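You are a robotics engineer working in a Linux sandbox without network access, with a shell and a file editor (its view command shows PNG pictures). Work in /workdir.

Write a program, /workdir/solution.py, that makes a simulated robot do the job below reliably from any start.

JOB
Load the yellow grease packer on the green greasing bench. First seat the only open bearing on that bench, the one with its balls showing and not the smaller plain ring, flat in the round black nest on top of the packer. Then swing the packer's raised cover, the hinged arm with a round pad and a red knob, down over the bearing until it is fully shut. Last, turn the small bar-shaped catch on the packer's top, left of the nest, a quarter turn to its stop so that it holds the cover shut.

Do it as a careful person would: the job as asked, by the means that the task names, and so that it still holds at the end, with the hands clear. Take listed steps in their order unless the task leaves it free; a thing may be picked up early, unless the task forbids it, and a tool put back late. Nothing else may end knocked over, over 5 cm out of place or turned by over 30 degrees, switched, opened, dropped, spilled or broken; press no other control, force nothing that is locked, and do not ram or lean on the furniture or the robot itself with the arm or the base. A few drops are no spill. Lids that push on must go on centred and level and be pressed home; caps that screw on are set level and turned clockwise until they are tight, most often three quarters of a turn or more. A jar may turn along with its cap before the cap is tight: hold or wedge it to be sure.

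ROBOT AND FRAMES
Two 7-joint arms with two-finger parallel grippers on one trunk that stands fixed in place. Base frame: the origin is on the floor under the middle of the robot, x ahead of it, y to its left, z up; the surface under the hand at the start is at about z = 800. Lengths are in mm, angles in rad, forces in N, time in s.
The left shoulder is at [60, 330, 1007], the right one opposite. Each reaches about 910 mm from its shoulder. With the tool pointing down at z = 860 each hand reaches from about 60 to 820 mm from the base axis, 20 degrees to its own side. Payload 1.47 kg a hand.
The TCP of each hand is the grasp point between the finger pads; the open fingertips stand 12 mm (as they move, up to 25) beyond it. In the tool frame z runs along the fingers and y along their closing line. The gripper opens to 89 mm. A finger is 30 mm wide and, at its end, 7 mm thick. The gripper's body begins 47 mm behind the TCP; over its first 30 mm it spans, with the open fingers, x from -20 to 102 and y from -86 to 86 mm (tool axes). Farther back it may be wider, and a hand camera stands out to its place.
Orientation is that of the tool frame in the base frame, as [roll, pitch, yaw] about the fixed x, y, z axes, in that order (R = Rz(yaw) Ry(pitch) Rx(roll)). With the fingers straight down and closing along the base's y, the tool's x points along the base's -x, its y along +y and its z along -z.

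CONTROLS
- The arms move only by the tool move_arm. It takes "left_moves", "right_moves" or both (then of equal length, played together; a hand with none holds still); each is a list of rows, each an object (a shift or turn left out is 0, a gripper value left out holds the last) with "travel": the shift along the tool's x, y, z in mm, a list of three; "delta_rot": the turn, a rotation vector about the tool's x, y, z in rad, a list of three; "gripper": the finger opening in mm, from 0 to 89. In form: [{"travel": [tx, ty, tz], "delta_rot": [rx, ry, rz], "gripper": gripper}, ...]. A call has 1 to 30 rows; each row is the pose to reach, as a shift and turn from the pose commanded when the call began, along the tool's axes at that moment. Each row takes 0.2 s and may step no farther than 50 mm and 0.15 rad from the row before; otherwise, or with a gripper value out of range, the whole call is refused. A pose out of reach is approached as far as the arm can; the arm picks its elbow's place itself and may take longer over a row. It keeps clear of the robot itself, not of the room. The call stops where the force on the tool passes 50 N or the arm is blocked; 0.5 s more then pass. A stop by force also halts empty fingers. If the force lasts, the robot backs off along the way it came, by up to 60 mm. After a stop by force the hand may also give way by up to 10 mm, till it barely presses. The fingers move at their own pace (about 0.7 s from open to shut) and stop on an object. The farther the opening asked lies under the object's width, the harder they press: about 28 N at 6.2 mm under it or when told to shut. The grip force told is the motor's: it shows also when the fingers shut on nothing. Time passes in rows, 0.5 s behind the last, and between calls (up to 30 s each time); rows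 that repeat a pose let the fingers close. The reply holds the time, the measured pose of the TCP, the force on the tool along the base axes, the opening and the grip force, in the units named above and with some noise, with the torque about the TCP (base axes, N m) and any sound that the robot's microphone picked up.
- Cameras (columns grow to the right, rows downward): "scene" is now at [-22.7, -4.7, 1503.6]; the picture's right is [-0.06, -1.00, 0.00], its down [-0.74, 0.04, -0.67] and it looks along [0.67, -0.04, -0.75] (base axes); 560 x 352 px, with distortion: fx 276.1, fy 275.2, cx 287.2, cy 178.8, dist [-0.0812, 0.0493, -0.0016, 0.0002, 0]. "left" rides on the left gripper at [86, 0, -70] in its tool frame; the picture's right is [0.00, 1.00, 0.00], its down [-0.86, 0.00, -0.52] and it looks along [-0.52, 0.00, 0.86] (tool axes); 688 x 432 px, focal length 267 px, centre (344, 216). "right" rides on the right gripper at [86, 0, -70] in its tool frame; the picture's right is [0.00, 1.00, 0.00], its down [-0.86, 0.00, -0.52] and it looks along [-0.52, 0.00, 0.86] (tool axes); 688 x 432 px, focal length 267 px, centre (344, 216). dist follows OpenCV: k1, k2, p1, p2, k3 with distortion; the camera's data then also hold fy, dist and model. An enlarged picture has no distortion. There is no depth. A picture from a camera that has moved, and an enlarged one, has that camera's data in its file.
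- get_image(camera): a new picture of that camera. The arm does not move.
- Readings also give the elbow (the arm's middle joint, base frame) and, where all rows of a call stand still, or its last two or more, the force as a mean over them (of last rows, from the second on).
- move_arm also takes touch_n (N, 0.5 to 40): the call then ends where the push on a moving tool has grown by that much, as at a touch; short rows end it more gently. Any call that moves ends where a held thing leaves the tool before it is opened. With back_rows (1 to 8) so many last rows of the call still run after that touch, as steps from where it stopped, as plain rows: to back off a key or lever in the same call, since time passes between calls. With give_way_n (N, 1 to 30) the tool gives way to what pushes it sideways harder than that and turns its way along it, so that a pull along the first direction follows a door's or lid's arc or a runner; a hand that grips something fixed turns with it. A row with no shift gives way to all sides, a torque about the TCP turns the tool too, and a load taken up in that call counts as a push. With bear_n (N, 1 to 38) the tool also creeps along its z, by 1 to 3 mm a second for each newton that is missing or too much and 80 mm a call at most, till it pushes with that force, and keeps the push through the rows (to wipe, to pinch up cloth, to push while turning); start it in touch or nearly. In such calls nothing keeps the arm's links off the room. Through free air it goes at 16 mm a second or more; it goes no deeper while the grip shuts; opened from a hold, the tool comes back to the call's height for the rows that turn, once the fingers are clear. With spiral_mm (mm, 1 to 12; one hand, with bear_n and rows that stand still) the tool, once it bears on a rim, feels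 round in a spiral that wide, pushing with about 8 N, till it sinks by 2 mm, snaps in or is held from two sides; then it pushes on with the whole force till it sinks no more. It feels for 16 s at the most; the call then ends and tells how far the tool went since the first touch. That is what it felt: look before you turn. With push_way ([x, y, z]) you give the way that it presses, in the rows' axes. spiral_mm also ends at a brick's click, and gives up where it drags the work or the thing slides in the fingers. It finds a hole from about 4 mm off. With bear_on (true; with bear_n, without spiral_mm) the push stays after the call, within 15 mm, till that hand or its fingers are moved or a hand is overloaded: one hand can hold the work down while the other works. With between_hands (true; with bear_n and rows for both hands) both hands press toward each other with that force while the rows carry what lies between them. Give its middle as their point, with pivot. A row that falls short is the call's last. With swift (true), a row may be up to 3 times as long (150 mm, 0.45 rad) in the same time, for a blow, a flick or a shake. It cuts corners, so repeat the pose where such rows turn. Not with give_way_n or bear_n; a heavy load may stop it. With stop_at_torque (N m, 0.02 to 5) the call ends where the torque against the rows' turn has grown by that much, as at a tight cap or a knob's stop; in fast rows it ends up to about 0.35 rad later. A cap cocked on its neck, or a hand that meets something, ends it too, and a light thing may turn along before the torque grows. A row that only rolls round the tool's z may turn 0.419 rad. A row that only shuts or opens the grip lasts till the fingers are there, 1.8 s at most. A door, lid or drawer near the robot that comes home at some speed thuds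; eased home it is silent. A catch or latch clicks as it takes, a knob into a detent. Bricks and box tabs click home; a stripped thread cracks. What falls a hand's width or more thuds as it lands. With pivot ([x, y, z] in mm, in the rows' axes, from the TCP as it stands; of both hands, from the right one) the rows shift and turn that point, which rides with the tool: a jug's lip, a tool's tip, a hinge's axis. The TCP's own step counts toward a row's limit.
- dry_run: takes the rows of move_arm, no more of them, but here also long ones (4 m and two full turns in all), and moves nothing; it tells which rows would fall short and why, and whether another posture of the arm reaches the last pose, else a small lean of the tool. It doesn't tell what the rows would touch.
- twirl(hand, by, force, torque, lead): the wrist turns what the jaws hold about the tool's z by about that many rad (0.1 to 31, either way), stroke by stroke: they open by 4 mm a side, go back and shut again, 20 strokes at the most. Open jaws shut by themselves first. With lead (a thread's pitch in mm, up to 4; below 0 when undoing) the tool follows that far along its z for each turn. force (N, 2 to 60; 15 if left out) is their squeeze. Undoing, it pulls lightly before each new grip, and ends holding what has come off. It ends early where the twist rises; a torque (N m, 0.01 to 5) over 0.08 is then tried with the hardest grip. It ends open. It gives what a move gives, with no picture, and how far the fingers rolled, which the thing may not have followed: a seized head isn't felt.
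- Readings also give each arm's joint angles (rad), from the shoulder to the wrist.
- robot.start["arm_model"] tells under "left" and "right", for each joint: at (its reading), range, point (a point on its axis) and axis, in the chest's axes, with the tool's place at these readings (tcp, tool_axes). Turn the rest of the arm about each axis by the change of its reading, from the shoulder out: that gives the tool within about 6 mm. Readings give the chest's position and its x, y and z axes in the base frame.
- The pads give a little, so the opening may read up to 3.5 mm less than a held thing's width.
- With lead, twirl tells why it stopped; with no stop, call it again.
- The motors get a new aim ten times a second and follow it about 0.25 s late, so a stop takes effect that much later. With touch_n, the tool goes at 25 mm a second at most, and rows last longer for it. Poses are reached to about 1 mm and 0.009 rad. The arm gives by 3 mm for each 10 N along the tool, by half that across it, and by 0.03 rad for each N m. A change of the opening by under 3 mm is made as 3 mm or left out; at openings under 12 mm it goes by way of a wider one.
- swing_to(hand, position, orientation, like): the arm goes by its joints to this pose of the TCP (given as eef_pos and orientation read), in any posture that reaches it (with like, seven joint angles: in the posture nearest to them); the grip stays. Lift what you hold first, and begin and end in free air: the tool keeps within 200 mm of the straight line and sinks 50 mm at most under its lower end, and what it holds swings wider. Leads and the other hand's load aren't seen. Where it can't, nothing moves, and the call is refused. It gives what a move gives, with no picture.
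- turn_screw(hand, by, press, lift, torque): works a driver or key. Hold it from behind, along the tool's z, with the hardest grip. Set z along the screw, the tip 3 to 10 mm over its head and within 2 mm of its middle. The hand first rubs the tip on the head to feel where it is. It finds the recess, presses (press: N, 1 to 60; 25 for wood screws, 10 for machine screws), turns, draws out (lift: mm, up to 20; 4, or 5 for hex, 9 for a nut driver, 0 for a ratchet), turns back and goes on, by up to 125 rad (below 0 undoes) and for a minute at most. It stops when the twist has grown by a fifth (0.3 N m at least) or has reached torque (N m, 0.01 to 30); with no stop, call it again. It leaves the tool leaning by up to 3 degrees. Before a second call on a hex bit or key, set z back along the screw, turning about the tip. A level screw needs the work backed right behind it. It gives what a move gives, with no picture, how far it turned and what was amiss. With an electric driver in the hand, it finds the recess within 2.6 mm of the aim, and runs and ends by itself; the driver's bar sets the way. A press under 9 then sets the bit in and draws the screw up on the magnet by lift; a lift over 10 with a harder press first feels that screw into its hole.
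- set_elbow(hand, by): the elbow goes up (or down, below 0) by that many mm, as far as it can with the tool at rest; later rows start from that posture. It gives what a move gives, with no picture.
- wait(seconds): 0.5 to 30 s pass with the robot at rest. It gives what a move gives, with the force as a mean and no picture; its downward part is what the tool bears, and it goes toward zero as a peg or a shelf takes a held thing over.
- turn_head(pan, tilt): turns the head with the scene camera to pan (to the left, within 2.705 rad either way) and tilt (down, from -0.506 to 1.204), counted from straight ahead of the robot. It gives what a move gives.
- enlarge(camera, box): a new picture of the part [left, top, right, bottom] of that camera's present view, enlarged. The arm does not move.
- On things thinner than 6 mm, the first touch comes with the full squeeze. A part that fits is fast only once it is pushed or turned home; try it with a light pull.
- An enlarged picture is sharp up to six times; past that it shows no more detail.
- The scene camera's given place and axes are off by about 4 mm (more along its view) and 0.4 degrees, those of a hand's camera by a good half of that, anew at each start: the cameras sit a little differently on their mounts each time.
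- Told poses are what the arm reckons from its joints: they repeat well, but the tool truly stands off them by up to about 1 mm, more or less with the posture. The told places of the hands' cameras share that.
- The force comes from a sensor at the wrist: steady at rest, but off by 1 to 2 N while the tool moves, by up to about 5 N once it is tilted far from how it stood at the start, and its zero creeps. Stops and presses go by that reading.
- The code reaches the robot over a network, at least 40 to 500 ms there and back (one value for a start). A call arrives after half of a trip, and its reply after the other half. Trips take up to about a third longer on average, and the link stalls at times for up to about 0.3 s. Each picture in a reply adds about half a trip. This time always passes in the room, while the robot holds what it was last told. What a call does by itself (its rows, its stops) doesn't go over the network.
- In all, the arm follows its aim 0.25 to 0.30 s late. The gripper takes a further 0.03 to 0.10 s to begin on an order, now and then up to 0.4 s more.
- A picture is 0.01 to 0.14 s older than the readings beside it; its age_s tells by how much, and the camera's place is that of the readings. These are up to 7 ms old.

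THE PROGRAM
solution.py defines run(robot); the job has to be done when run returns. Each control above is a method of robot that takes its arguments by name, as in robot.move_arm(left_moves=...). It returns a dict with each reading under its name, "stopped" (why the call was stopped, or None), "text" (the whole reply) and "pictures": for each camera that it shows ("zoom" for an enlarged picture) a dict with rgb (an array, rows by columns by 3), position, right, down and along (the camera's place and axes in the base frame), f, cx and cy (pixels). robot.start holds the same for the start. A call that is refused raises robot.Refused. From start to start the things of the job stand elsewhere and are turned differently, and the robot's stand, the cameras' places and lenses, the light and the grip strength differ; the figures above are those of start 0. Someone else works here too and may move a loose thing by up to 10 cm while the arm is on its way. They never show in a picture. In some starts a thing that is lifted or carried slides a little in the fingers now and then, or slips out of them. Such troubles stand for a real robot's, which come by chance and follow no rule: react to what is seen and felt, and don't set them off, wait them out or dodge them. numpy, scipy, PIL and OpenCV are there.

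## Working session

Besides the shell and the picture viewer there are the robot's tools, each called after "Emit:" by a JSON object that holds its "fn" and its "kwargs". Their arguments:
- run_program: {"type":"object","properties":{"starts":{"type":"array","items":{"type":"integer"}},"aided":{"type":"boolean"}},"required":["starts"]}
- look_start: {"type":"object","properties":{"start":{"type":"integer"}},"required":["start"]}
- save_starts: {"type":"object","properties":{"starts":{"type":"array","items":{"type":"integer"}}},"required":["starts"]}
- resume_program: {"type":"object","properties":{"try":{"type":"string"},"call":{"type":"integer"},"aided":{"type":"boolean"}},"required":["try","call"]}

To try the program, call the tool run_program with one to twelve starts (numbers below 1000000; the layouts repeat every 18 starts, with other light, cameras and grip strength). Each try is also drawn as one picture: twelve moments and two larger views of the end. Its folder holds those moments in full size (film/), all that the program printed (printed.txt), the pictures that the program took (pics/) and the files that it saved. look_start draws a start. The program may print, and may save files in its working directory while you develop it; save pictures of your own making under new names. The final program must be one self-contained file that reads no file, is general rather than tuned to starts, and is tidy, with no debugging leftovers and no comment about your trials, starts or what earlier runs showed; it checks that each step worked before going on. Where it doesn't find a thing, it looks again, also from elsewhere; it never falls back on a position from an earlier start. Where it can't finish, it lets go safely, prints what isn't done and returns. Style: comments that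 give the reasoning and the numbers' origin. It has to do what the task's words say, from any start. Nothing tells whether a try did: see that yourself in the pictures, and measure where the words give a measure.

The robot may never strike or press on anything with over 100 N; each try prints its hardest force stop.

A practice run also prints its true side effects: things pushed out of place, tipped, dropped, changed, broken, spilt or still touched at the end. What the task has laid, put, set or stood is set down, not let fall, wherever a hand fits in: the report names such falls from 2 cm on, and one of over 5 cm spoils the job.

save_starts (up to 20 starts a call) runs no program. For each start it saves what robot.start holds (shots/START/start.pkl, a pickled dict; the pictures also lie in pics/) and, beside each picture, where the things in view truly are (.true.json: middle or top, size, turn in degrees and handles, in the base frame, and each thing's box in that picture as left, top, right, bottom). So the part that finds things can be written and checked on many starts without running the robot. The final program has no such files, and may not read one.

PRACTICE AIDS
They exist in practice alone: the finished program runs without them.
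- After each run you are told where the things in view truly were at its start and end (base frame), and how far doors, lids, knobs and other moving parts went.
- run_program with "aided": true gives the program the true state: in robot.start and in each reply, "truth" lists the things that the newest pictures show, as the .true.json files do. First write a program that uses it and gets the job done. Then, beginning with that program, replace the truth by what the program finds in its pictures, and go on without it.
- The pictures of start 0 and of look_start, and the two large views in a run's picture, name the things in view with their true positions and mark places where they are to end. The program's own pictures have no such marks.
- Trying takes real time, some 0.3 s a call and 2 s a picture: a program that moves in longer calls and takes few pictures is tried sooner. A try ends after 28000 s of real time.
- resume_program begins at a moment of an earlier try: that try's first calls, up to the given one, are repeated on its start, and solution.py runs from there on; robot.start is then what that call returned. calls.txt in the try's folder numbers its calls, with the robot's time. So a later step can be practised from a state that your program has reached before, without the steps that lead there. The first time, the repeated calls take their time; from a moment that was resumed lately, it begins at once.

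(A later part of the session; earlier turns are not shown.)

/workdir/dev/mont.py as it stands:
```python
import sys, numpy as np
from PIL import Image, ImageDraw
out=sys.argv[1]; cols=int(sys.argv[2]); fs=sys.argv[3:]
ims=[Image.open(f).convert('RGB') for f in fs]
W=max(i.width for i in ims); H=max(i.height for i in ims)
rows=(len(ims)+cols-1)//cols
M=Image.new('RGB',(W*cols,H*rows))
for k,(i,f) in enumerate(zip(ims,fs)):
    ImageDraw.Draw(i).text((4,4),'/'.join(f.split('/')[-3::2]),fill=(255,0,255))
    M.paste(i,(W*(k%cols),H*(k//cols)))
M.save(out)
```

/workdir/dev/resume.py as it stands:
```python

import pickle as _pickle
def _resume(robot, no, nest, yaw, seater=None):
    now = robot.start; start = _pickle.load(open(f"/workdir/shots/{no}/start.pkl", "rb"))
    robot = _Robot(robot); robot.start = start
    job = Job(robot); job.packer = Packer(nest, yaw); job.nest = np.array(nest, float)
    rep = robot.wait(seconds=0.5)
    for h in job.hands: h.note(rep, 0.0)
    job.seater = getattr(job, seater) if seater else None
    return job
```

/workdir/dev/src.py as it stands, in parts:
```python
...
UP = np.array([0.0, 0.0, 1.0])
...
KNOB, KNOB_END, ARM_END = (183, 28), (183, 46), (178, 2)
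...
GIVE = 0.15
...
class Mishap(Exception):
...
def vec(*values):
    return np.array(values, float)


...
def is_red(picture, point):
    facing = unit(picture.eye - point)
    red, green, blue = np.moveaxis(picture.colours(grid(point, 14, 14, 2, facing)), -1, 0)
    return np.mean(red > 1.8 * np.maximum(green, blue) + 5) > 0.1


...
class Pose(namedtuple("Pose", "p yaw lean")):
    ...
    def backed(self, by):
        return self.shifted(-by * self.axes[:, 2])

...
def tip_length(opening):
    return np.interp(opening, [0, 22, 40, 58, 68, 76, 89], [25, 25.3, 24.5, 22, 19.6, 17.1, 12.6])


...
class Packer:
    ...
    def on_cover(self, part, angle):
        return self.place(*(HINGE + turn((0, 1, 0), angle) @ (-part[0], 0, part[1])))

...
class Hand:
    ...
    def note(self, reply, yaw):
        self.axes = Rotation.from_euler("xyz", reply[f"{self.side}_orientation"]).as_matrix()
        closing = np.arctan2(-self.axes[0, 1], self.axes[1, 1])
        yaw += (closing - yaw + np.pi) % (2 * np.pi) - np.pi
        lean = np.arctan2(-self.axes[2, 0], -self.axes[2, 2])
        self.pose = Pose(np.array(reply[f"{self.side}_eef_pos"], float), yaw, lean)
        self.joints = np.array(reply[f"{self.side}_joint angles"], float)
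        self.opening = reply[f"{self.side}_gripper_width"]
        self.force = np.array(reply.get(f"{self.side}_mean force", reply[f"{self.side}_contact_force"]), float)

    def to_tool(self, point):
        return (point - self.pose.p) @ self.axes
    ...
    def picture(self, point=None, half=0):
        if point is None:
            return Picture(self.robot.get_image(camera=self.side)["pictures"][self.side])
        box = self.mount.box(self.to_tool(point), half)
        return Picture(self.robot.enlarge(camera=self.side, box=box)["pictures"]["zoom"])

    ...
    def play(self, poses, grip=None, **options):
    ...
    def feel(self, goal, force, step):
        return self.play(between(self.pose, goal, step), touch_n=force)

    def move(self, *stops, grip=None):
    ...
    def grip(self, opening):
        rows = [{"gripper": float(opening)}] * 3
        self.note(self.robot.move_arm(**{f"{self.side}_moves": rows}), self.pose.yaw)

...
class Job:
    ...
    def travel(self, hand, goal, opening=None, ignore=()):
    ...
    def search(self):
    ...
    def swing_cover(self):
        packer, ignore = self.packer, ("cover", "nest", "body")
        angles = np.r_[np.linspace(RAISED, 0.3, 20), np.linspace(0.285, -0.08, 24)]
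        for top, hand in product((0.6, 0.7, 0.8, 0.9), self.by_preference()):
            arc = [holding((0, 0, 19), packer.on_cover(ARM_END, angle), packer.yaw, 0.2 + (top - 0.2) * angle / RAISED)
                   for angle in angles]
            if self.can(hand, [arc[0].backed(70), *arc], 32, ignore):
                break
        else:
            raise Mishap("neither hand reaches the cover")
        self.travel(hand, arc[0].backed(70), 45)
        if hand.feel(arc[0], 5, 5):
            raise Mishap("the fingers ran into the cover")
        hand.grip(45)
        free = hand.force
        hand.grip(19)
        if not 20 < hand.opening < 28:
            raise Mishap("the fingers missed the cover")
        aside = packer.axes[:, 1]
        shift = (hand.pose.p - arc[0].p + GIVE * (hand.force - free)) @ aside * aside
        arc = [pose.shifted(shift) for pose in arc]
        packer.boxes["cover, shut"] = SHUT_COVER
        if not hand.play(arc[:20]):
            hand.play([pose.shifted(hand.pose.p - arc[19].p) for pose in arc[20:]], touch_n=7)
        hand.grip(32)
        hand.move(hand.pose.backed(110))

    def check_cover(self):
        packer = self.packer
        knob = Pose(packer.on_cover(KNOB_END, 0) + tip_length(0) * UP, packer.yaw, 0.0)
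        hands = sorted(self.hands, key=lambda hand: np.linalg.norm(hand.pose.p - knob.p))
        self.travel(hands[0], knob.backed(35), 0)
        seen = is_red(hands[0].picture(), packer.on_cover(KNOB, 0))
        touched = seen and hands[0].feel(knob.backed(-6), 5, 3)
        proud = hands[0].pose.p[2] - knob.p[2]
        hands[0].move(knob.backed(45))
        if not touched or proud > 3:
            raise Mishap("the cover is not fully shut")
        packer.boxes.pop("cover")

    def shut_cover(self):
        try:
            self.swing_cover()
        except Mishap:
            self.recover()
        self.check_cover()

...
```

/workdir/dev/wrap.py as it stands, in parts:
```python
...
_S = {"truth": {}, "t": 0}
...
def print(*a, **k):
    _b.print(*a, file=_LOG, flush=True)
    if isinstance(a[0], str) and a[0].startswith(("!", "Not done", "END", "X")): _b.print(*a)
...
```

```bash
cd /workdir && cat > dev/exp_catch.py <<'E'

def run(robot):
    job = _resume(robot, 15, (665.6, 23.5, 875.9), 0.0017, "left"); robot = job.robot
    hand = job.left; _S["quiet"] = True
    free = vec(0, 0, 0); last = 0
    for angle in (0.1, 0.4, 0.8, 1.1, 1.25, 1.35, 1.42, 1.48, 1.53, 1.57, 1.6, 1.63, 1.66, 1.70, 1.75):
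        axis = hand.pose.p + GIVE * (hand.force - free) * (1, 1, 0)
        poses = [Pose(axis, yaw, 0.0) for yaw in np.arange(angle, hand.pose.yaw, -0.08)[::-1]]
        hand.play(poses); rep = _S["rep"]
        hand.picture()
        print(f"X {angle} yaw {np.degrees(hand.pose.yaw):.1f} true {90 - _S['truth']['grease packer catch']['now']:.1f} Tz {rep['left_ft_torque'][2]} w {hand.opening} g {rep['left_grip_force']}", hand.force, rep.get("heard", ""))
    hand.grip(26); hand.picture(); print("X", _S['truth']['grease packer catch']['now'], _S["rep"].get("left_ft_torque"))
    hand.move(hand.pose.backed(60)); hand.picture()
E
cat dev/src.py dev/wrap.py dev/resume.py dev/exp_catch.py > solution.py
```

```text
(no output)
```

Emit:
{"fn": "resume_program", "kwargs": {"try": "018_start15", "call": 59, "aided": true}}

```text
start 15: the program ran to its end; ended at 122 s after 35 calls; force stops 0; side effects: none; picture: runs/019_start15/film.png
truly, at the start (base frame, mm): open bearing middle [525.0, 50.0, 808.0], turned 164.0 degrees; grease packer nest top [665.0, 25.0, 868.0], turned -90.0 degrees; grease packer clamp middle [791.0, 25.0, 1009.0], turned to 95.0 degrees (shut 0.0, open 95.0); grease packer catch middle [621.0, 78.0, 922.0], turned to 90.0 degrees (shut 0.0, open 90.0); shrink freezer power switch middle [560.0, 290.0, 1000.0], turned to 90.0 degrees (shut 0.0, open 90.0); grease pump lever middle [690.0, -150.0, 1024.0], turned to -0.0 degrees (shut 0.0, open 50.0); grease rag middle [410.0, -248.0, 801.0], its own corners [[320.0, -182.0, 801.0], [321.0, -183.0, 803.0], [516.0, -222.0, 802.0], [516.0, -219.0, 801.0]], 53% lying open; inner ring middle [420.0, 45.0, 808.0], turned 78.0 degrees; inner ring middle [525.0, 50.0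, 808.0], turned to 0.0 degrees (shut 0.0, open 360.0); steel ball middle [720.0, -350.0, 1028.0], turned 90.0 degrees
truly, at the end (base frame, mm): open bearing middle [664.0, 25.0, 876.0], turned 161.0 degrees; grease packer nest top [665.0, 25.0, 868.0], turned -90.0 degrees; grease packer clamp middle [667.0, 25.0, 902.0], turned to 0.2 degrees (shut 0.0, open 95.0); grease packer catch middle [630.0, 69.0, 922.0], turned to -0.0 degrees (shut 0.0, open 90.0); shrink freezer power switch middle [560.0, 290.0, 1000.0], turned to 90.0 degrees (shut 0.0, open 90.0); grease pump lever middle [690.0, -150.0, 1024.0], turned to -0.0 degrees (shut 0.0, open 50.0); grease cartridge middle [801.0, -100.0, 895.0], turned -90.0 degrees; inner ring middle [420.0, 45.0, 808.0], turned 78.0 degrees; shrink freezer door middle [577.0, 510.0, 990.0], turned to 0.0 degrees (shut 0.0, open 115.0); steel ball middle [720.0, -350.0, 1014.0], turned 90.0 degrees; steel ball middle [720.0, -350.0, 1000.0], turned 90.0 degrees; steel ball middle [720.0, -350.0, 1028.0], turned 90.0 degrees; steel ball middle [720.0, -350.0, 986.0], turned 90.0 degrees; steel ball middle [720.0, -350.0, 972.0], turned 90.0 degrees; grease rag middle [410.0, -248.0, 801.0], its own corners [[320.0, -182.0, 801.0], [321.0, -183.0, 803.0], [516.0, -222.0, 802.0], [516.0, -219.0, 801.0]], 53% lying open; steel ball middle [720.0, -350.0, 959.0], turned 90.0 degrees
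truly, parts that move: grease packer clamp turns from 0 (shut) to 95 (open) degrees: 95 at the start, 0.2 to 95 on the way, 0.2 at the end; grease packer catch turns from 0 (shut) to 90 (open) degrees: 90 at the start, -0 to 90 on the way, -0 at the end; shrink freezer power switch turns from 0 (shut) to 90 (open) degrees: 90 at the start, 90 to 90 on the way, 90 at the end; grease pump lever turns from 0 (shut) to 50 (open) degrees: -0 at the start, -0 to -0 on the way, -0 at the end; inner ring turns from 0 (shut) to 360 (open) degrees: 0 at the start, 0 to 0 on the way, 0 at the end; shrink freezer door turns from 0 (shut) to 115 (open) degrees: 0 at the start, 0 to 0 on the way, 0 at the end; ball dispenser plunger slides from 0 (shut) to 23 (open) mm: -0 at the start, -0 to -0 on the way, -0 at the end; inner ring turns from 0 (shut) to 360 (open) degrees: -0 at the start, -0 to -0 on the way, -0 at the end
X 0.1 yaw 5.7 true 5.6 Tz -0.06 w 8.8 g 14.3 [0.2 0.1 0.5] 
X 0.4 yaw 22.8 true 22.8 Tz -0.04 w 8.8 g 13.7 [0.1 0.1 0.6] 
X 0.8 yaw 46.0 true 46.1 Tz -0.05 w 8.8 g 14.2 [-0.4  2.5  0.5] 
X 1.1 yaw 63.0 true 63.0 Tz -0.05 w 8.8 g 14.2 [-0.9  2.4  0.4] 
X 1.25 yaw 71.6 true 71.6 Tz -0.05 w 8.8 g 14.0 [0.1 1.3 0.3] 
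X 1.35 yaw 77.3 true 77.3 Tz -0.06 w 8.8 g 14.3 [-2.9  1.5  1.1] 
X 1.42 yaw 81.4 true 81.3 Tz -0.01 w 8.8 g 14.7 [-0.6  0.7  0.3] 
X 1.48 yaw 84.9 true 84.9 Tz -0.02 w 8.8 g 14.0 [-0.4  0.3  0.4] 
X 1.53 yaw 87.4 true 87.4 Tz 0.01 w 8.8 g 14.5 [ 0.1 -0.2  0.5] 
X 1.57 yaw 90.1 true 90.0 Tz -0.13 w 9.2 g 14.0 [-0.1 -0.1  0.2] click
X 1.6 yaw 90.7 true 90.0 Tz -0.5 w 9.2 g 14.7 [ 0.7 -0.1  0.4] 
X 1.63 yaw 93.3 true 90.0 Tz -0.79 w 10.8 g 23.9 [ 0.9 -2.1  0.3] 
X 1.66 yaw 94.8 true 90.0 Tz -0.85 w 11.6 g 24.0 [ 0.3 -0.5  0.2] 
X 1.7 yaw 97.2 true 90.0 Tz -0.88 w 12.7 g 24.3 [0.5 0.1 0.1] 
X 1.75 yaw 100.5 true 90.0 Tz -0.79 w 14.8 g 23.1 [ 1.2 -1.4  0.2] 
X -0.0 None
```

```bash
cd /workdir && cat > dev/ed.py <<'E'
class Ed:
    def __init__(s,f): s.f=f; s.s=open(f).read()
    def rep(s,a,b,n=1):
        assert s.s.count(a)==n,(a,s.s.count(a)); s.s=s.s.replace(a,b)
    def cut(s,a,b,new):
        i=s.s.index(a); j=s.s.index(b,i) if b else len(s.s); s.s=s.s[:i]+new+s.s[j:]
    def save(s): open(s.f,'w').write(s.s)
E
python3 - <<'E'
import sys; sys.path.insert(0,'dev'); from ed import Ed
e=Ed('dev/src.py')
e.cut("    def check_cover(self):","    def shut_cover",'''    def check_cover(self):
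        packer = self.packer
        knob = Pose(packer.on_cover(KNOB_END, 0) + tip_length(0) * UP, packer.yaw, 0.0)
        hand = min(self.hands, key=lambda hand: np.linalg.norm(hand.pose.p - knob.p))
        self.travel(hand, knob.backed(30), 0)
        shut = is_red(hand.picture(), packer.on_cover(KNOB, 0))
        shut = shut and hand.feel(knob.backed(-14), 4, 3) and hand.pose.p[2] < knob.p[2] + 2
        hand.move(knob.backed(45))
        if not shut:
            raise Mishap("the cover is not fully shut")
        del packer.boxes["cover"]

''')
e.cut("        free = hand.force\n        hand.grip(3)","        hand.grip(26)",'''        force, twist = hand.force, hand.twist
        hand.grip(3)
        if not 6 < hand.opening < 12:
            raise Mishap("the fingers missed the catch")
        stopped = False
        for angle in (0.4, 0.8, 1.2, 1.5, 1.6, 1.64, 1.68):
            if angle > self.catch_turned and not stopped:
                axis = hand.pose.p + GIVE * (hand.force - force) * (1, 1, 0)
                poses = [Pose(axis, yaw, 0.0) for yaw in np.linspace(hand.pose.yaw, zero + angle, 6)[1:]]
                stopped = hand.play(poses, stop_at_torque=0.3) or twist - hand.twist > 0.3
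                self.catch_turned = min(hand.pose.yaw - zero, np.pi / 2)
        if not stopped or self.catch_turned < np.pi / 2 - 0.03:
            raise Mishap("the catch did not come to its stop")
''')
e.rep('''reply[f"{self.side}_contact_force"]), float)
''','''reply[f"{self.side}_contact_force"]), float)
        self.twist = reply[f"{self.side}_ft_torque"][2]
''')
e.save()
E
cat dev/src.py dev/wrap.py > solution.py
cat > dev/sum.py <<'E'
import sys,glob,re
for d in sorted(glob.glob(f'/workdir/runs/{sys.argv[1]}_start*'),key=lambda d:int(d.split('start')[1])):
    L=open(d+'/log.txt').read().split('\n')
    steps=[]
    for l in L:
        if l.startswith('P '): steps.append('['+' '.join(l.split()[1:7]).replace('yaw ','').replace('lean ','')+']')
        elif l.startswith('> ') and l.split()[1] in('search','tilt_in','set_down','slide','swing_cover','turn_catch','recover'): steps.append(l.split()[1][:6])
        elif l.startswith('!'): steps.append('<'+l[2:]+'>')
        elif 'NONE' in l: steps.append('none')
        elif 'heard' in l: steps.append(re.search(r"'heard': '([^']*)'",l).group(1).upper())
        elif l.startswith(('END','Not')): steps.append(l)
    print(d.split('/')[-1],' '.join(steps))
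E
```

```text
(no output)
```

Emit:
{"fn": "run_program", "kwargs": {"starts": [0,2,5,6,7,16], "aided": true}}

```text
start 0: the program ran to its end; ended at 104 s after 56 calls; force stops 0; side effects: none; picture: runs/020_start0/film.png
truly, at the start (base frame, mm): open bearing middle [270.0, -2.0, 808.0], turned 67.0 degrees; grease packer nest top [615.0, -25.0, 868.0], turned -90.0 degrees; grease packer clamp middle [741.0, -25.0, 1009.0], turned to 95.0 degrees (shut 0.0, open 95.0); grease packer catch middle [571.0, 28.0, 922.0], turned to 90.0 degrees (shut 0.0, open 90.0); shrink freezer power switch middle [510.0, 240.0, 1000.0], turned to 90.0 degrees (shut 0.0, open 90.0); inner ring middle [370.0, 0.0, 808.0], turned 78.0 degrees; inner ring middle [270.0, -2.0, 808.0], turned to -0.0 degrees (shut 0.0, open 360.0); shrink freezer door middle [528.0, 460.0, 990.0], turned to 0.0 degrees (shut 0.0, open 115.0); grease pump lever middle [640.0, -200.0, 1024.0], turned to -0.0 degrees (shut 0.0, open 50.0)
truly, at the end (base frame, mm): open bearing middle [615.0, -25.0, 876.0], turned 60.0 degrees; grease packer nest top [615.0, -25.0, 868.0], turned -90.0 degrees; grease packer clamp middle [617.0, -25.0, 902.0], turned to 0.2 degrees (shut 0.0, open 95.0); grease packer catch middle [580.0, 19.0, 922.0], turned to -0.0 degrees (shut 0.0, open 90.0); shrink freezer door middle [528.0, 460.0, 990.0], turned to 0.0 degrees (shut 0.0, open 115.0); shrink freezer power switch middle [510.0, 240.0, 1000.0], turned to 90.0 degrees (shut 0.0, open 90.0); grease rag middle [360.0, -298.0, 801.0], its own corners [[270.0, -232.0, 801.0], [271.0, -233.0, 803.0], [466.0, -272.0, 802.0], [466.0, -269.0, 801.0]], 53% lying open; steel ball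 middle [670.0, -400.0, 1028.0], turned 90.0 degrees; steel ball middle [670.0, -400.0, 1014.0], turned 90.0 degrees; steel ball middle [670.0, -400.0, 1000.0], turned 90.0 degrees; steel ball middle [670.0, -400.0, 986.0], turned 90.0 degrees; ball dispenser plunger middle [629.0, -400.0, 918.0], slid to -0.0 (shut 0.0, open 23.0)
truly, parts that move: grease packer clamp turns from 0 (shut) to 95 (open) degrees: 95 at the start, 0.2 to 95 on the way, 0.2 at the end; grease packer catch turns from 0 (shut) to 90 (open) degrees: 90 at the start, -0 to 90 on the way, -0 at the end; shrink freezer power switch turns from 0 (shut) to 90 (open) degrees: 90 at the start, 90 to 90 on the way, 90 at the end; inner ring turns from 0 (shut) to 360 (open) degrees: -0 at the start, -0 to -0 on the way, -0 at the end; shrink freezer door turns from 0 (shut) to 115 (open) degrees: 0 at the start, 0 to 0 on the way, 0 at the end; grease pump lever turns from 0 (shut) to 50 (open) degrees: -0 at the start, -0 to -0 on the way, -0 at the end; ball dispenser plunger slides from 0 (shut) to 23 (open) mm: -0 at the start, -0 to -0 on the way, -0 at the end; inner ring turns from 0 (shut) to 360 (open) degrees: 0 at the start, 0 to 0 on the way, 0 at the end
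END t 104.2

start 2: the program ran to its end; ended at 119 s after 57 calls; force stops 0; side effects: none; picture: runs/020_start2/film.png
truly, at the start (base frame, mm): open bearing middle [496.0, -32.0, 808.0], turned 176.0 degrees; grease packer nest top [615.0, -25.0, 868.0], turned -90.0 degrees; grease packer clamp middle [741.0, -25.0, 1009.0], turned to 95.0 degrees (shut 0.0, open 95.0); grease packer catch middle [571.0, 28.0, 922.0], turned to 90.0 degrees (shut 0.0, open 90.0); shrink freezer power switch middle [510.0, 240.0, 1000.0], turned to 90.0 degrees (shut 0.0, open 90.0); grease pump lever middle [640.0, -200.0, 1024.0], turned to -0.0 degrees (shut 0.0, open 50.0); shrink freezer door middle [527.0, 460.0, 990.0], turned to 0.0 degrees (shut 0.0, open 115.0)
truly, at the end (base frame, mm): open bearing middle [614.0, -24.0, 876.0], turned 146.0 degrees; grease packer nest top [615.0, -25.0, 868.0], turned -90.0 degrees; grease packer clamp middle [617.0, -25.0, 902.0], turned to 0.2 degrees (shut 0.0, open 95.0); grease packer catch middle [580.0, 19.0, 922.0], turned to -0.0 degrees (shut 0.0, open 90.0); shrink freezer door middle [527.0, 460.0, 990.0], turned to 0.0 degrees (shut 0.0, open 115.0); shrink freezer power switch middle [510.0, 240.0, 1000.0], turned to 90.0 degrees (shut 0.0, open 90.0); grease rag middle [360.0, -298.0, 801.0], its own corners [[270.0, -232.0, 801.0], [271.0, -233.0, 803.0], [466.0, -272.0, 802.0], [466.0, -269.0, 801.0]], 53% lying open; steel ball middle [670.0, -400.0, 1028.0], turned 90.0 degrees; steel ball middle [670.0, -400.0, 1014.0], turned 90.0 degrees; steel ball middle [670.0, -400.0, 1000.0], turned 90.0 degrees; steel ball middle [670.0, -400.0, 986.0], turned 90.0 degrees; ball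 dispenser plunger middle [629.0, -400.0, 918.0], slid to -0.0 (shut 0.0, open 23.0)
truly, parts that move: grease packer clamp turns from 0 (shut) to 95 (open) degrees: 95 at the start, 0.2 to 95 on the way, 0.2 at the end; grease packer catch turns from 0 (shut) to 90 (open) degrees: 90 at the start, -0 to 90 on the way, -0 at the end; shrink freezer power switch turns from 0 (shut) to 90 (open) degrees: 90 at the start, 90 to 90 on the way, 90 at the end; grease pump lever turns from 0 (shut) to 50 (open) degrees: -0 at the start, -0 to -0 on the way, -0 at the end; shrink freezer door turns from 0 (shut) to 115 (open) degrees: 0 at the start, 0 to 0 on the way, 0 at the end; ball dispenser plunger slides from 0 (shut) to 23 (open) mm: -0 at the start, -0 to -0 on the way, -0 at the end; inner ring turns from 0 (shut) to 360 (open) degrees: 0 at the start, 0 to 0 on the way, 0 at the end; inner ring turns from 0 (shut) to 360 (open) degrees: -0 at the start, -0 to -0 on the way, -0 at the end
END t 118.4

start 5: the program ran to its end; ended at 127 s after 64 calls; force stops 0; side effects: none; picture: runs/020_start5/film.png
truly, at the start (base frame, mm): open bearing middle [451.0, 377.0, 808.0], turned 178.0 degrees; grease packer nest top [615.0, -25.0, 868.0], turned -90.0 degrees; grease packer clamp middle [741.0, -25.0, 1009.0], turned to 95.0 degrees (shut 0.0, open 95.0); grease packer catch middle [571.0, 28.0, 922.0], turned to 90.0 degrees (shut 0.0, open 90.0); shrink freezer power switch middle [510.0, 240.0, 1000.0], turned to 90.0 degrees (shut 0.0, open 90.0); grease pump lever middle [640.0, -200.0, 1024.0], turned to -0.0 degrees (shut 0.0, open 50.0)
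truly, at the end (base frame, mm): open bearing middle [451.0, 377.0, 808.0], turned 178.0 degrees; grease packer nest top [615.0, -25.0, 868.0], turned -90.0 degrees; grease packer clamp middle [741.0, -25.0, 1009.0], turned to 95.0 degrees (shut 0.0, open 95.0); grease packer catch middle [571.0, 28.0, 922.0], turned to 90.0 degrees (shut 0.0, open 90.0); shrink freezer door middle [527.0, 460.0, 990.0], turned to 0.0 degrees (shut 0.0, open 115.0); shrink freezer power switch middle [510.0, 240.0, 1000.0], turned to 90.0 degrees (shut 0.0, open 90.0); inner ring middle [370.0, 312.0, 808.0], turned 78.0 degrees; grease rag middle [360.0, -298.0, 801.0], its own corners [[270.0, -232.0, 801.0], [271.0, -233.0, 803.0], [466.0, -272.0, 802.0], [466.0, -269.0, 801.0]], 53% lying open; inner ring middle [451.0, 377.0, 808.0], turned to 0.0 degrees (shut 0.0, open 360.0); steel ball middle [670.0, -400.0, 1028.0], turned 90.0 degrees; steel ball middle [670.0, -400.0, 1014.0], turned 90.0 degrees; steel ball middle [670.0, -400.0, 1000.0], turned 90.0 degrees; steel ball middle [670.0, -400.0, 986.0], turned 90.0 degrees; ball dispenser plunger middle [629.0, -400.0, 918.0], slid to -0.0 (shut 0.0, open 23.0)
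truly, parts that move: grease packer clamp turns from 0 (shut) to 95 (open) degrees: 95 at the start, 95 to 95 on the way, 95 at the end; grease packer catch turns from 0 (shut) to 90 (open) degrees: 90 at the start, 90 to 90 on the way, 90 at the end; shrink freezer power switch turns from 0 (shut) to 90 (open) degrees: 90 at the start, 90 to 90 on the way, 90 at the end; grease pump lever turns from 0 (shut) to 50 (open) degrees: -0 at the start, -0 to -0 on the way, -0 at the end; shrink freezer door turns from 0 (shut) to 115 (open) degrees: 0 at the start, 0 to 0 on the way, 0 at the end; inner ring turns from 0 (shut) to 360 (open) degrees: 0 at the start, 0 to 0 on the way, 0 at the end; ball dispenser plunger slides from 0 (shut) to 23 (open) mm: -0 at the start, -0 to -0 on the way, -0 at the end; ball dispenser reset button slides from 0 (shut) to 4 (open) mm: -0 at the start, -0 to -0 on the way, -0 at the end
! advance: the bearing is no longer where it was
! advance: the bearing is no longer where it was
! advance: the bearing is no longer where it was
! advance: the bearing is no longer where it was
! advance: the bearing is no longer where it was
! advance: the bearing is no longer where it was
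Not done: seating the bearing, shutting the cover, turning the catch (the bearing is no longer where it was).
END t 126.7

start 6: the program ran to its end; ended at 114 s after 56 calls; force stops 0; side effects: none; picture: runs/020_start6/film.png
truly, at the start (base frame, mm): open bearing middle [528.0, 228.0, 808.0], turned 16.0 degrees; grease packer nest top [665.0, -25.0, 868.0], turned -90.0 degrees; grease packer clamp middle [791.0, -25.0, 1009.0], turned to 95.0 degrees (shut 0.0, open 95.0); grease packer catch middle [621.0, 28.0, 922.0], turned to 90.0 degrees (shut 0.0, open 90.0); shrink freezer power switch middle [560.0, 240.0, 1000.0], turned to 90.0 degrees (shut 0.0, open 90.0); grease pump lever middle [690.0, -200.0, 1024.0], turned to -0.0 degrees (shut 0.0, open 50.0); inner ring middle [420.0, 277.0, 808.0], turned 78.0 degrees; shrink freezer door middle [577.0, 460.0, 990.0], turned to 0.0 degrees (shut 0.0, open 115.0); inner ring middle [528.0, 228.0, 808.0], turned to 0.0 degrees (shut 0.0, open 360.0)
truly, at the end (base frame, mm): open bearing middle [528.0, 228.0, 808.0], turned 16.0 degrees; grease packer nest top [665.0, -25.0, 868.0], turned -90.0 degrees; grease packer clamp middle [791.0, -25.0, 1009.0], turned to 95.0 degrees (shut 0.0, open 95.0); grease packer catch middle [621.0, 28.0, 922.0], turned to 90.0 degrees (shut 0.0, open 90.0); shrink freezer door middle [577.0, 460.0, 990.0], turned to 0.0 degrees (shut 0.0, open 115.0); shrink freezer power switch middle [560.0, 240.0, 1000.0], turned to 90.0 degrees (shut 0.0, open 90.0); grease rag middle [410.0, -298.0, 801.0], its own corners [[320.0, -232.0, 801.0], [321.0, -233.0, 803.0], [516.0, -272.0, 802.0], [516.0, -269.0, 801.0]], 53% lying open; inner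 ring middle [420.0, 277.0, 808.0], turned 78.0 degrees
truly, parts that move: grease packer clamp turns from 0 (shut) to 95 (open) degrees: 95 at the start, 95 to 95 on the way, 95 at the end; grease packer catch turns from 0 (shut) to 90 (open) degrees: 90 at the start, 90 to 90 on the way, 90 at the end; shrink freezer power switch turns from 0 (shut) to 90 (open) degrees: 90 at the start, 90 to 90 on the way, 90 at the end; grease pump lever turns from 0 (shut) to 50 (open) degrees: -0 at the start, -0 to -0 on the way, -0 at the end; shrink freezer door turns from 0 (shut) to 115 (open) degrees: 0 at the start, 0 to 0 on the way, 0 at the end; inner ring turns from 0 (shut) to 360 (open) degrees: 0 at the start, 0 to 0 on the way, 0 at the end; inner ring turns from 0 (shut) to 360 (open) degrees: 0 at the start, 0 to 0 on the way, 0 at the end; ball dispenser plunger slides from 0 (shut) to 23 (open) mm: -0 at the start, -0 to -0 on the way, -0 at the end
! advance: the bearing is no longer where it was
! advance: the bearing is no longer where it was
! advance: the bearing is no longer where it was
! advance: the bearing is no longer where it was
! advance: the bearing is no longer where it was
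! advance: the bearing is no longer where it was
Not done: seating the bearing, shutting the cover, turning the catch (the bearing is no longer where it was).
END t 113.8

start 7: the program ran to its end; ended at 172 s after 96 calls; force stops 0; side effects: none; picture: runs/020_start7/film.png
truly, at the start (base frame, mm): open bearing middle [660.0, 143.0, 808.0], turned 155.0 degrees; grease packer nest top [615.0, -25.0, 868.0], turned -90.0 degrees; grease packer clamp middle [741.0, -25.0, 1009.0], turned to 95.0 degrees (shut 0.0, open 95.0); grease packer catch middle [571.0, 28.0, 922.0], turned to 90.0 degrees (shut 0.0, open 90.0); grease pump lever middle [640.0, -200.0, 1024.0], turned to -0.0 degrees (shut 0.0, open 50.0); shrink freezer power switch middle [510.0, 240.0, 1000.0], turned to 90.0 degrees (shut 0.0, open 90.0); steel ball middle [670.0, -400.0, 1028.0], turned 90.0 degrees; grease rag middle [360.0, -298.0, 801.0], its own corners [[270.0, -232.0, 801.0], [271.0, -233.0, 803.0], [466.0, -272.0, 802.0], [466.0, -269.0, 801.0]], 53% lying open; steel ball middle [670.0, -400.0, 1014.0], turned 90.0 degrees; steel ball middle [670.0, -400.0, 1000.0], turned 90.0 degrees
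truly, at the end (base frame, mm): open bearing middle [615.0, -24.0, 876.0], turned 132.0 degrees; grease packer nest top [615.0, -25.0, 868.0], turned -90.0 degrees; grease packer clamp middle [617.0, -25.0, 902.0], turned to 0.2 degrees (shut 0.0, open 95.0); grease packer catch middle [580.0, 19.0, 922.0], turned to -0.0 degrees (shut 0.0, open 90.0); shrink freezer door middle [528.0, 460.0, 990.0], turned to 0.0 degrees (shut 0.0, open 115.0); shrink freezer power switch middle [510.0, 240.0, 1000.0], turned to 90.0 degrees (shut 0.0, open 90.0); grease rag middle [360.0, -298.0, 801.0], its own corners [[270.0, -232.0, 801.0], [271.0, -233.0, 803.0], [466.0, -272.0, 802.0], [466.0, -269.0, 801.0]], 53% lying open; steel ball middle [670.0, -400.0, 1028.0], turned 90.0 degrees; steel ball middle [670.0, -400.0, 1014.0], turned 90.0 degrees; steel ball middle [670.0, -400.0, 1000.0], turned 90.0 degrees; steel ball middle [670.0, -400.0, 986.0], turned 90.0 degrees; ball dispenser plunger middle [629.0, -400.0, 918.0], slid to -0.0 (shut 0.0, open 23.0)
truly, parts that move: grease packer clamp turns from 0 (shut) to 95 (open) degrees: 95 at the start, 0.2 to 95 on the way, 0.2 at the end; grease packer catch turns from 0 (shut) to 90 (open) degrees: 90 at the start, -0 to 90 on the way, -0 at the end; grease pump lever turns from 0 (shut) to 50 (open) degrees: -0 at the start, -0 to -0 on the way, -0 at the end; shrink freezer power switch turns from 0 (shut) to 90 (open) degrees: 90 at the start, 90 to 90 on the way, 90 at the end; shrink freezer door turns from 0 (shut) to 115 (open) degrees: 0 at the start, 0 to 0 on the way, 0 at the end; ball dispenser plunger slides from 0 (shut) to 23 (open) mm: -0 at the start, -0 to -0 on the way, -0 at the end; inner ring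 turns from 0 (shut) to 360 (open) degrees: 0 at the start, 0 to 0 on the way, 0 at the end; inner ring turns from 0 (shut) to 360 (open) degrees: -2.1 at the start, -2.1 to -2.1 on the way, -2.1 at the end
! seat: the bearing slipped out of the fingers
! advance: the bearing slipped out of the fingers
END t 171.6

start 16: the program ran to its end; ended at 111 s after 68 calls; force stops 0; side effects: none; picture: runs/020_start16/film.png
truly, at the start (base frame, mm): open bearing middle [409.0, 244.0, 808.0], turned 57.0 degrees; grease packer nest top [565.0, 25.0, 868.0], turned -90.0 degrees; grease packer clamp middle [691.0, 25.0, 1009.0], turned to 95.0 degrees (shut 0.0, open 95.0); grease packer catch middle [521.0, 78.0, 922.0], turned to 90.0 degrees (shut 0.0, open 90.0); shrink freezer power switch middle [460.0, 290.0, 1000.0], turned to 90.0 degrees (shut 0.0, open 90.0); grease pump lever middle [590.0, -150.0, 1024.0], turned to -0.0 degrees (shut 0.0, open 50.0); inner ring middle [320.0, 254.0, 808.0], turned 78.0 degrees; inner ring middle [409.0, 244.0, 808.0], turned to -0.0 degrees (shut 0.0, open 360.0); shrink freezer door middle [478.0, 510.0, 990.0], turned to 0.0 degrees (shut 0.0, open 115.0)
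truly, at the end (base frame, mm): open bearing middle [564.0, 25.0, 876.0], turned 31.0 degrees; grease packer nest top [565.0, 25.0, 868.0], turned -90.0 degrees; grease packer clamp middle [567.0, 25.0, 902.0], turned to 0.2 degrees (shut 0.0, open 95.0); grease packer catch middle [530.0, 69.0, 922.0], turned to -0.0 degrees (shut 0.0, open 90.0); shrink freezer power switch middle [460.0, 290.0, 1000.0], turned to 90.0 degrees (shut 0.0, open 90.0); shrink freezer door middle [478.0, 510.0, 990.0], turned to 0.0 degrees (shut 0.0, open 115.0); steel ball middle [620.0, -350.0, 1028.0], turned 90.0 degrees; steel ball middle [620.0, -350.0, 1014.0], turned 90.0 degrees; steel ball middle [620.0, -350.0, 1000.0], turned 90.0 degrees; steel ball middle [620.0, -350.0, 986.0], turned 90.0 degrees; inner ring middle [320.0, 254.0, 808.0], turned 78.0 degrees; ball dispenser plunger middle [579.0, -350.0, 918.0], slid to -0.0 (shut 0.0, open 23.0); steel ball middle [620.0, -350.0, 972.0], turned 90.0 degrees; grease rag middle [310.0, -248.0, 801.0], its own corners [[220.0, -182.0, 801.0], [221.0, -183.0, 803.0], [416.0, -222.0, 802.0], [416.0, -219.0, 801.0]], 53% lying open; steel ball middle [620.0, -350.0, 959.0], turned 90.0 degrees; steel ball middle [620.0, -350.0, 945.0], turned 90.0 degrees
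truly, parts that move: grease packer clamp turns from 0 (shut) to 95 (open) degrees: 95 at the start, 0.2 to 95 on the way, 0.2 at the end; grease packer catch turns from 0 (shut) to 90 (open) degrees: 90 at the start, -0 to 90 on the way, -0 at the end; shrink freezer power switch turns from 0 (shut) to 90 (open) degrees: 90 at the start, 90 to 90 on the way, 90 at the end; grease pump lever turns from 0 (shut) to 50 (open) degrees: -0 at the start, -0 to -0 on the way, -0 at the end; inner ring turns from 0 (shut) to 360 (open) degrees: -0 at the start, -0 to -0 on the way, -0 at the end; shrink freezer door turns from 0 (shut) to 115 (open) degrees: 0 at the start, 0 to 0 on the way, 0 at the end; ball dispenser plunger slides from 0 (shut) to 23 (open) mm: -0 at the start, -0 to -0 on the way, -0 at the end; inner ring turns from 0 (shut) to 360 (open) degrees: -0 at the start, -0 to -0 on the way, 0 at the end
END t 111.2
```

```bash
cd /workdir && python3 dev/sum.py 020 | cut -c1-420; for s in 5 6; do grep -E "^(V|P|R)" runs/020_start$s/log.txt | head -5 | cut -c1-200; done; ls runs/020_start5/pics | grep png | head -12 | tr '\n' ' '; ls runs/020_start6/pics | grep png | head -12 | tr '\n' ' '; grep -E "^(V|P|R|!)|left the" runs/020_start7/log.txt | cut -c1-200
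```

```text
020_start0 search [seat left -0.14 0.00] tilt_i swing_ turn_c CLICK END t 104.2
020_start2 search [seat right 0.31 0.00] tilt_i swing_ turn_c CLICK END t 118.4
020_start5 search none [relay left -0.15 0.20] none <advance: the bearing is no longer where it was> recove search none none [relay left -0.15 0.20] none <advance: the bearing is no longer where it was> recove search none [relay left -0.15 0.20] none <advance: the bearing is no longer where it was> recove search [relay left -0.15 0.20] none <advance: the bearing is no longer where it was> recove search none none none
020_start6 search [relay right 0.15 0.60] none <advance: the bearing is no longer where it was> recove search [relay right 0.00 0.60] none <advance: the bearing is no longer where it was> recove search [relay right 0.00 0.60] none <advance: the bearing is no longer where it was> recove search [relay right 0.00 0.60] none <advance: the bearing is no longer where it was> recove search [relay right 0.00 0.60] none <adva
020_start7 search none [slide right 0.30 0.50] slide [relay left 0.15 0.40] set_do [seat left -0.15 0.00] <seat: the bearing slipped out of the fingers> <advance: the bearing slipped out of the fingers> recove search [seat left -0.15 0.00] tilt_i swing_ turn_c CLICK END t 171.6
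020_start16 search [relay left 0.15 0.40] set_do [seat left -0.15 0.00] tilt_i swing_ turn_c CLICK END t 111.2
V #7 bearing NONE around [ 746.5 -481.5  816. ] [0.29, 0.33, 0.26, 0.28, 0.33, 0.31, 0.32, 0.35, 0.39] truth [451. 377. 808.] 0
V #8 bearing [454.5 379.6 809.8] n [-0.008, 0.005] [0.68, 0.66, 0.68, 0.67, 0.68, 0.6, 0.58, 0.65, 0.69] d923 err [ 3.5  2.5 -6.2] tilt 0
R ring [-240.  335.]
P relay left yaw -0.15 lean 0.20 [-161.7  403.1   29.2] cpu 2.0
V #15 bearing NONE around [454.5 379.6 816. ] [0.52, 0.52, 0.54, 0.54, 0.51, 0.56, 0.52, 0.5, 0.5] truth [451. 377. 808.] 0
V #7 bearing [528.8 237.5 812.5] n [-0.018, 0.001] [0.84] d915 err [ 0.9  9.5 -3.5] tilt 0
R ring [-243.   304.8]
P relay right yaw 0.15 lean 0.60 [-141.8  261.9   30.3] cpu 0.2
V #13 bearing NONE around [528.8 237.5 816. ] [0.53, 0.52, 0.53, 0.51, 0.44, 0.41, 0.49, 0.47, 0.46] truth [528. 228. 808.] 0
V #19 bearing [529.6 237.6 811.8] n [-0.021, -0.001] [0.81] d916 err [ 1.8  9.6 -4.2] tilt 0
000_left.png 000_right.png 000_scene.png 005_scene.png 007_scene.png 008_zoom.png 009_zoom.png 012_left.png 014_zoom.png 018_left.png 024_scene.png 025_zoom.png 000_left.png 000_right.png 000_scene.png 005_scene.png 007_scene.png 008_zoom.png 011_right.png 013_zoom.png 016_right.png 022_scene.png 023_zoom.png 026_right.png V #7 bearing NONE around [451.5 141.2 816. ] [0.34, 0.39, 0.38, 0.35, 0.42, 0.35, 0.39, 0.41, 0.38] truth [660. 143. 808.] 0
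V #8 bearing [667.9 145.8 805.9] n [0.001, -0.002] [0.8] d992 err [  7.9   2.8 -10.1] tilt 0
R ring [-150.3  164.9]
P slide right yaw 0.30 lean 0.50 [ 47.4 169.   38.2] cpu 1.2
V #17 bearing [663.6 143.9 815. ] n [0.002, -0.011] [0.68, 0.69, 0.68, 0.54, 0.54, 0.69, 0.48, 0.49, 0.53] d195 err [ 3.5  1.  -1. ] tilt 0
R ring [-150.3  164.9]
V #19 bearing [662.8 143.  815.9] n [0.006, -0.008] [0.83] d144 err [ 2.7  0.  -0.1] tilt 0
P relay left yaw 0.15 lean 0.40 [-83.9 151.   29.7] cpu 0.6
V #27 bearing [537.5 127.1 813. ] n [0.004, 0.005] [0.75, 0.72, 0.75, 0.41, 0.54, 0.5, 0.47, 0.56, 0.48] d195 err [ 4.4  1.1 -3. ] tilt 0
R ring [-155.  164.]
V #29 bearing [537.5 127.2 813.5] n [0.005, 0.003] [0.86] d141 err [ 4.5  1.2 -2.5] tilt 0
V #33 bearing [525.5 125.4 842.9] n [0.001, -0.004] [0.82] d119 err [ 4.5  1.4 -2.1] tilt 0
P seat left yaw -0.15 lean 0.00 [-229.6   -0.4   29. ] cpu 0.1
V #39 bearing [386.  -24.9 812.4] n [-0.01, -0.003] [0.91] d195 err [ 3.1  0.1 -3.6] tilt 0
R ring [-155.  164.]
V #41 bearing [386.3 -24.9 812.6] n [-0.011, -0.0] [0.94] d144 err [ 3.4  0.1 -3.4] tilt 0
   #45 t81.6 l n5 [498.4 -59.2 860.4] [-0.0, 2.93] F [ 0.5  0.  -0.2] w 49.7 j3,7 -0.272 -2.735  stopped in row 5 (left hand): the held thing left the tool; the commanded pose is now the measured one 
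! seat: the bearing slipped out of the fingers
! advance: the bearing slipped out of the fingers
V #51 bearing [471.9 -49.5 809.8] n [-0.001, -0.005] [0.88] d853 err [ 2.9  0.6 -6.2] tilt 0
R ring [-156.9  165.2]
P seat left yaw -0.15 lean 0.00 [-146.2  -24.6   29. ] cpu 0.1
V #53 bearing [472.1 -49.7 813.1] n [0.005, 0.002] [0.88] d197 err [ 3.1  0.3 -2.9] tilt 0
R ring [-156.9  165.2]
V #55 bearing [472.9 -49.8 812. ] n [-0.016, 0.007] [0.9] d145 err [ 4.1  0.1 -4. ] tilt 0
V #62 bearing [618.7 -25.3 902. ] n [-0.016, 0.017] [0.87] d123 err [ 3.9 -0.4 -4. ] tilt 1
V #69 bearing [619.1 -24.3 880. ] n [-0.021, 0.01] [0.81] d123 err [ 4.2 -0.4 -4. ] tilt 0
V #72 bearing [617.7 -24.2 881.4] n [-0.012, 0.003] [0.94] d148 err [ 2.8 -0.3 -2.6] tilt 0
```

```bash
cd /workdir && python3 dev/mont.py /tmp/m.png 2 runs/020_start5/pics/018_left.png runs/020_start6/pics/016_right.png runs/020_start5/pics/009_zoom.png runs/020_start5/pics/007_scene.png
```

```text
(no output)
```

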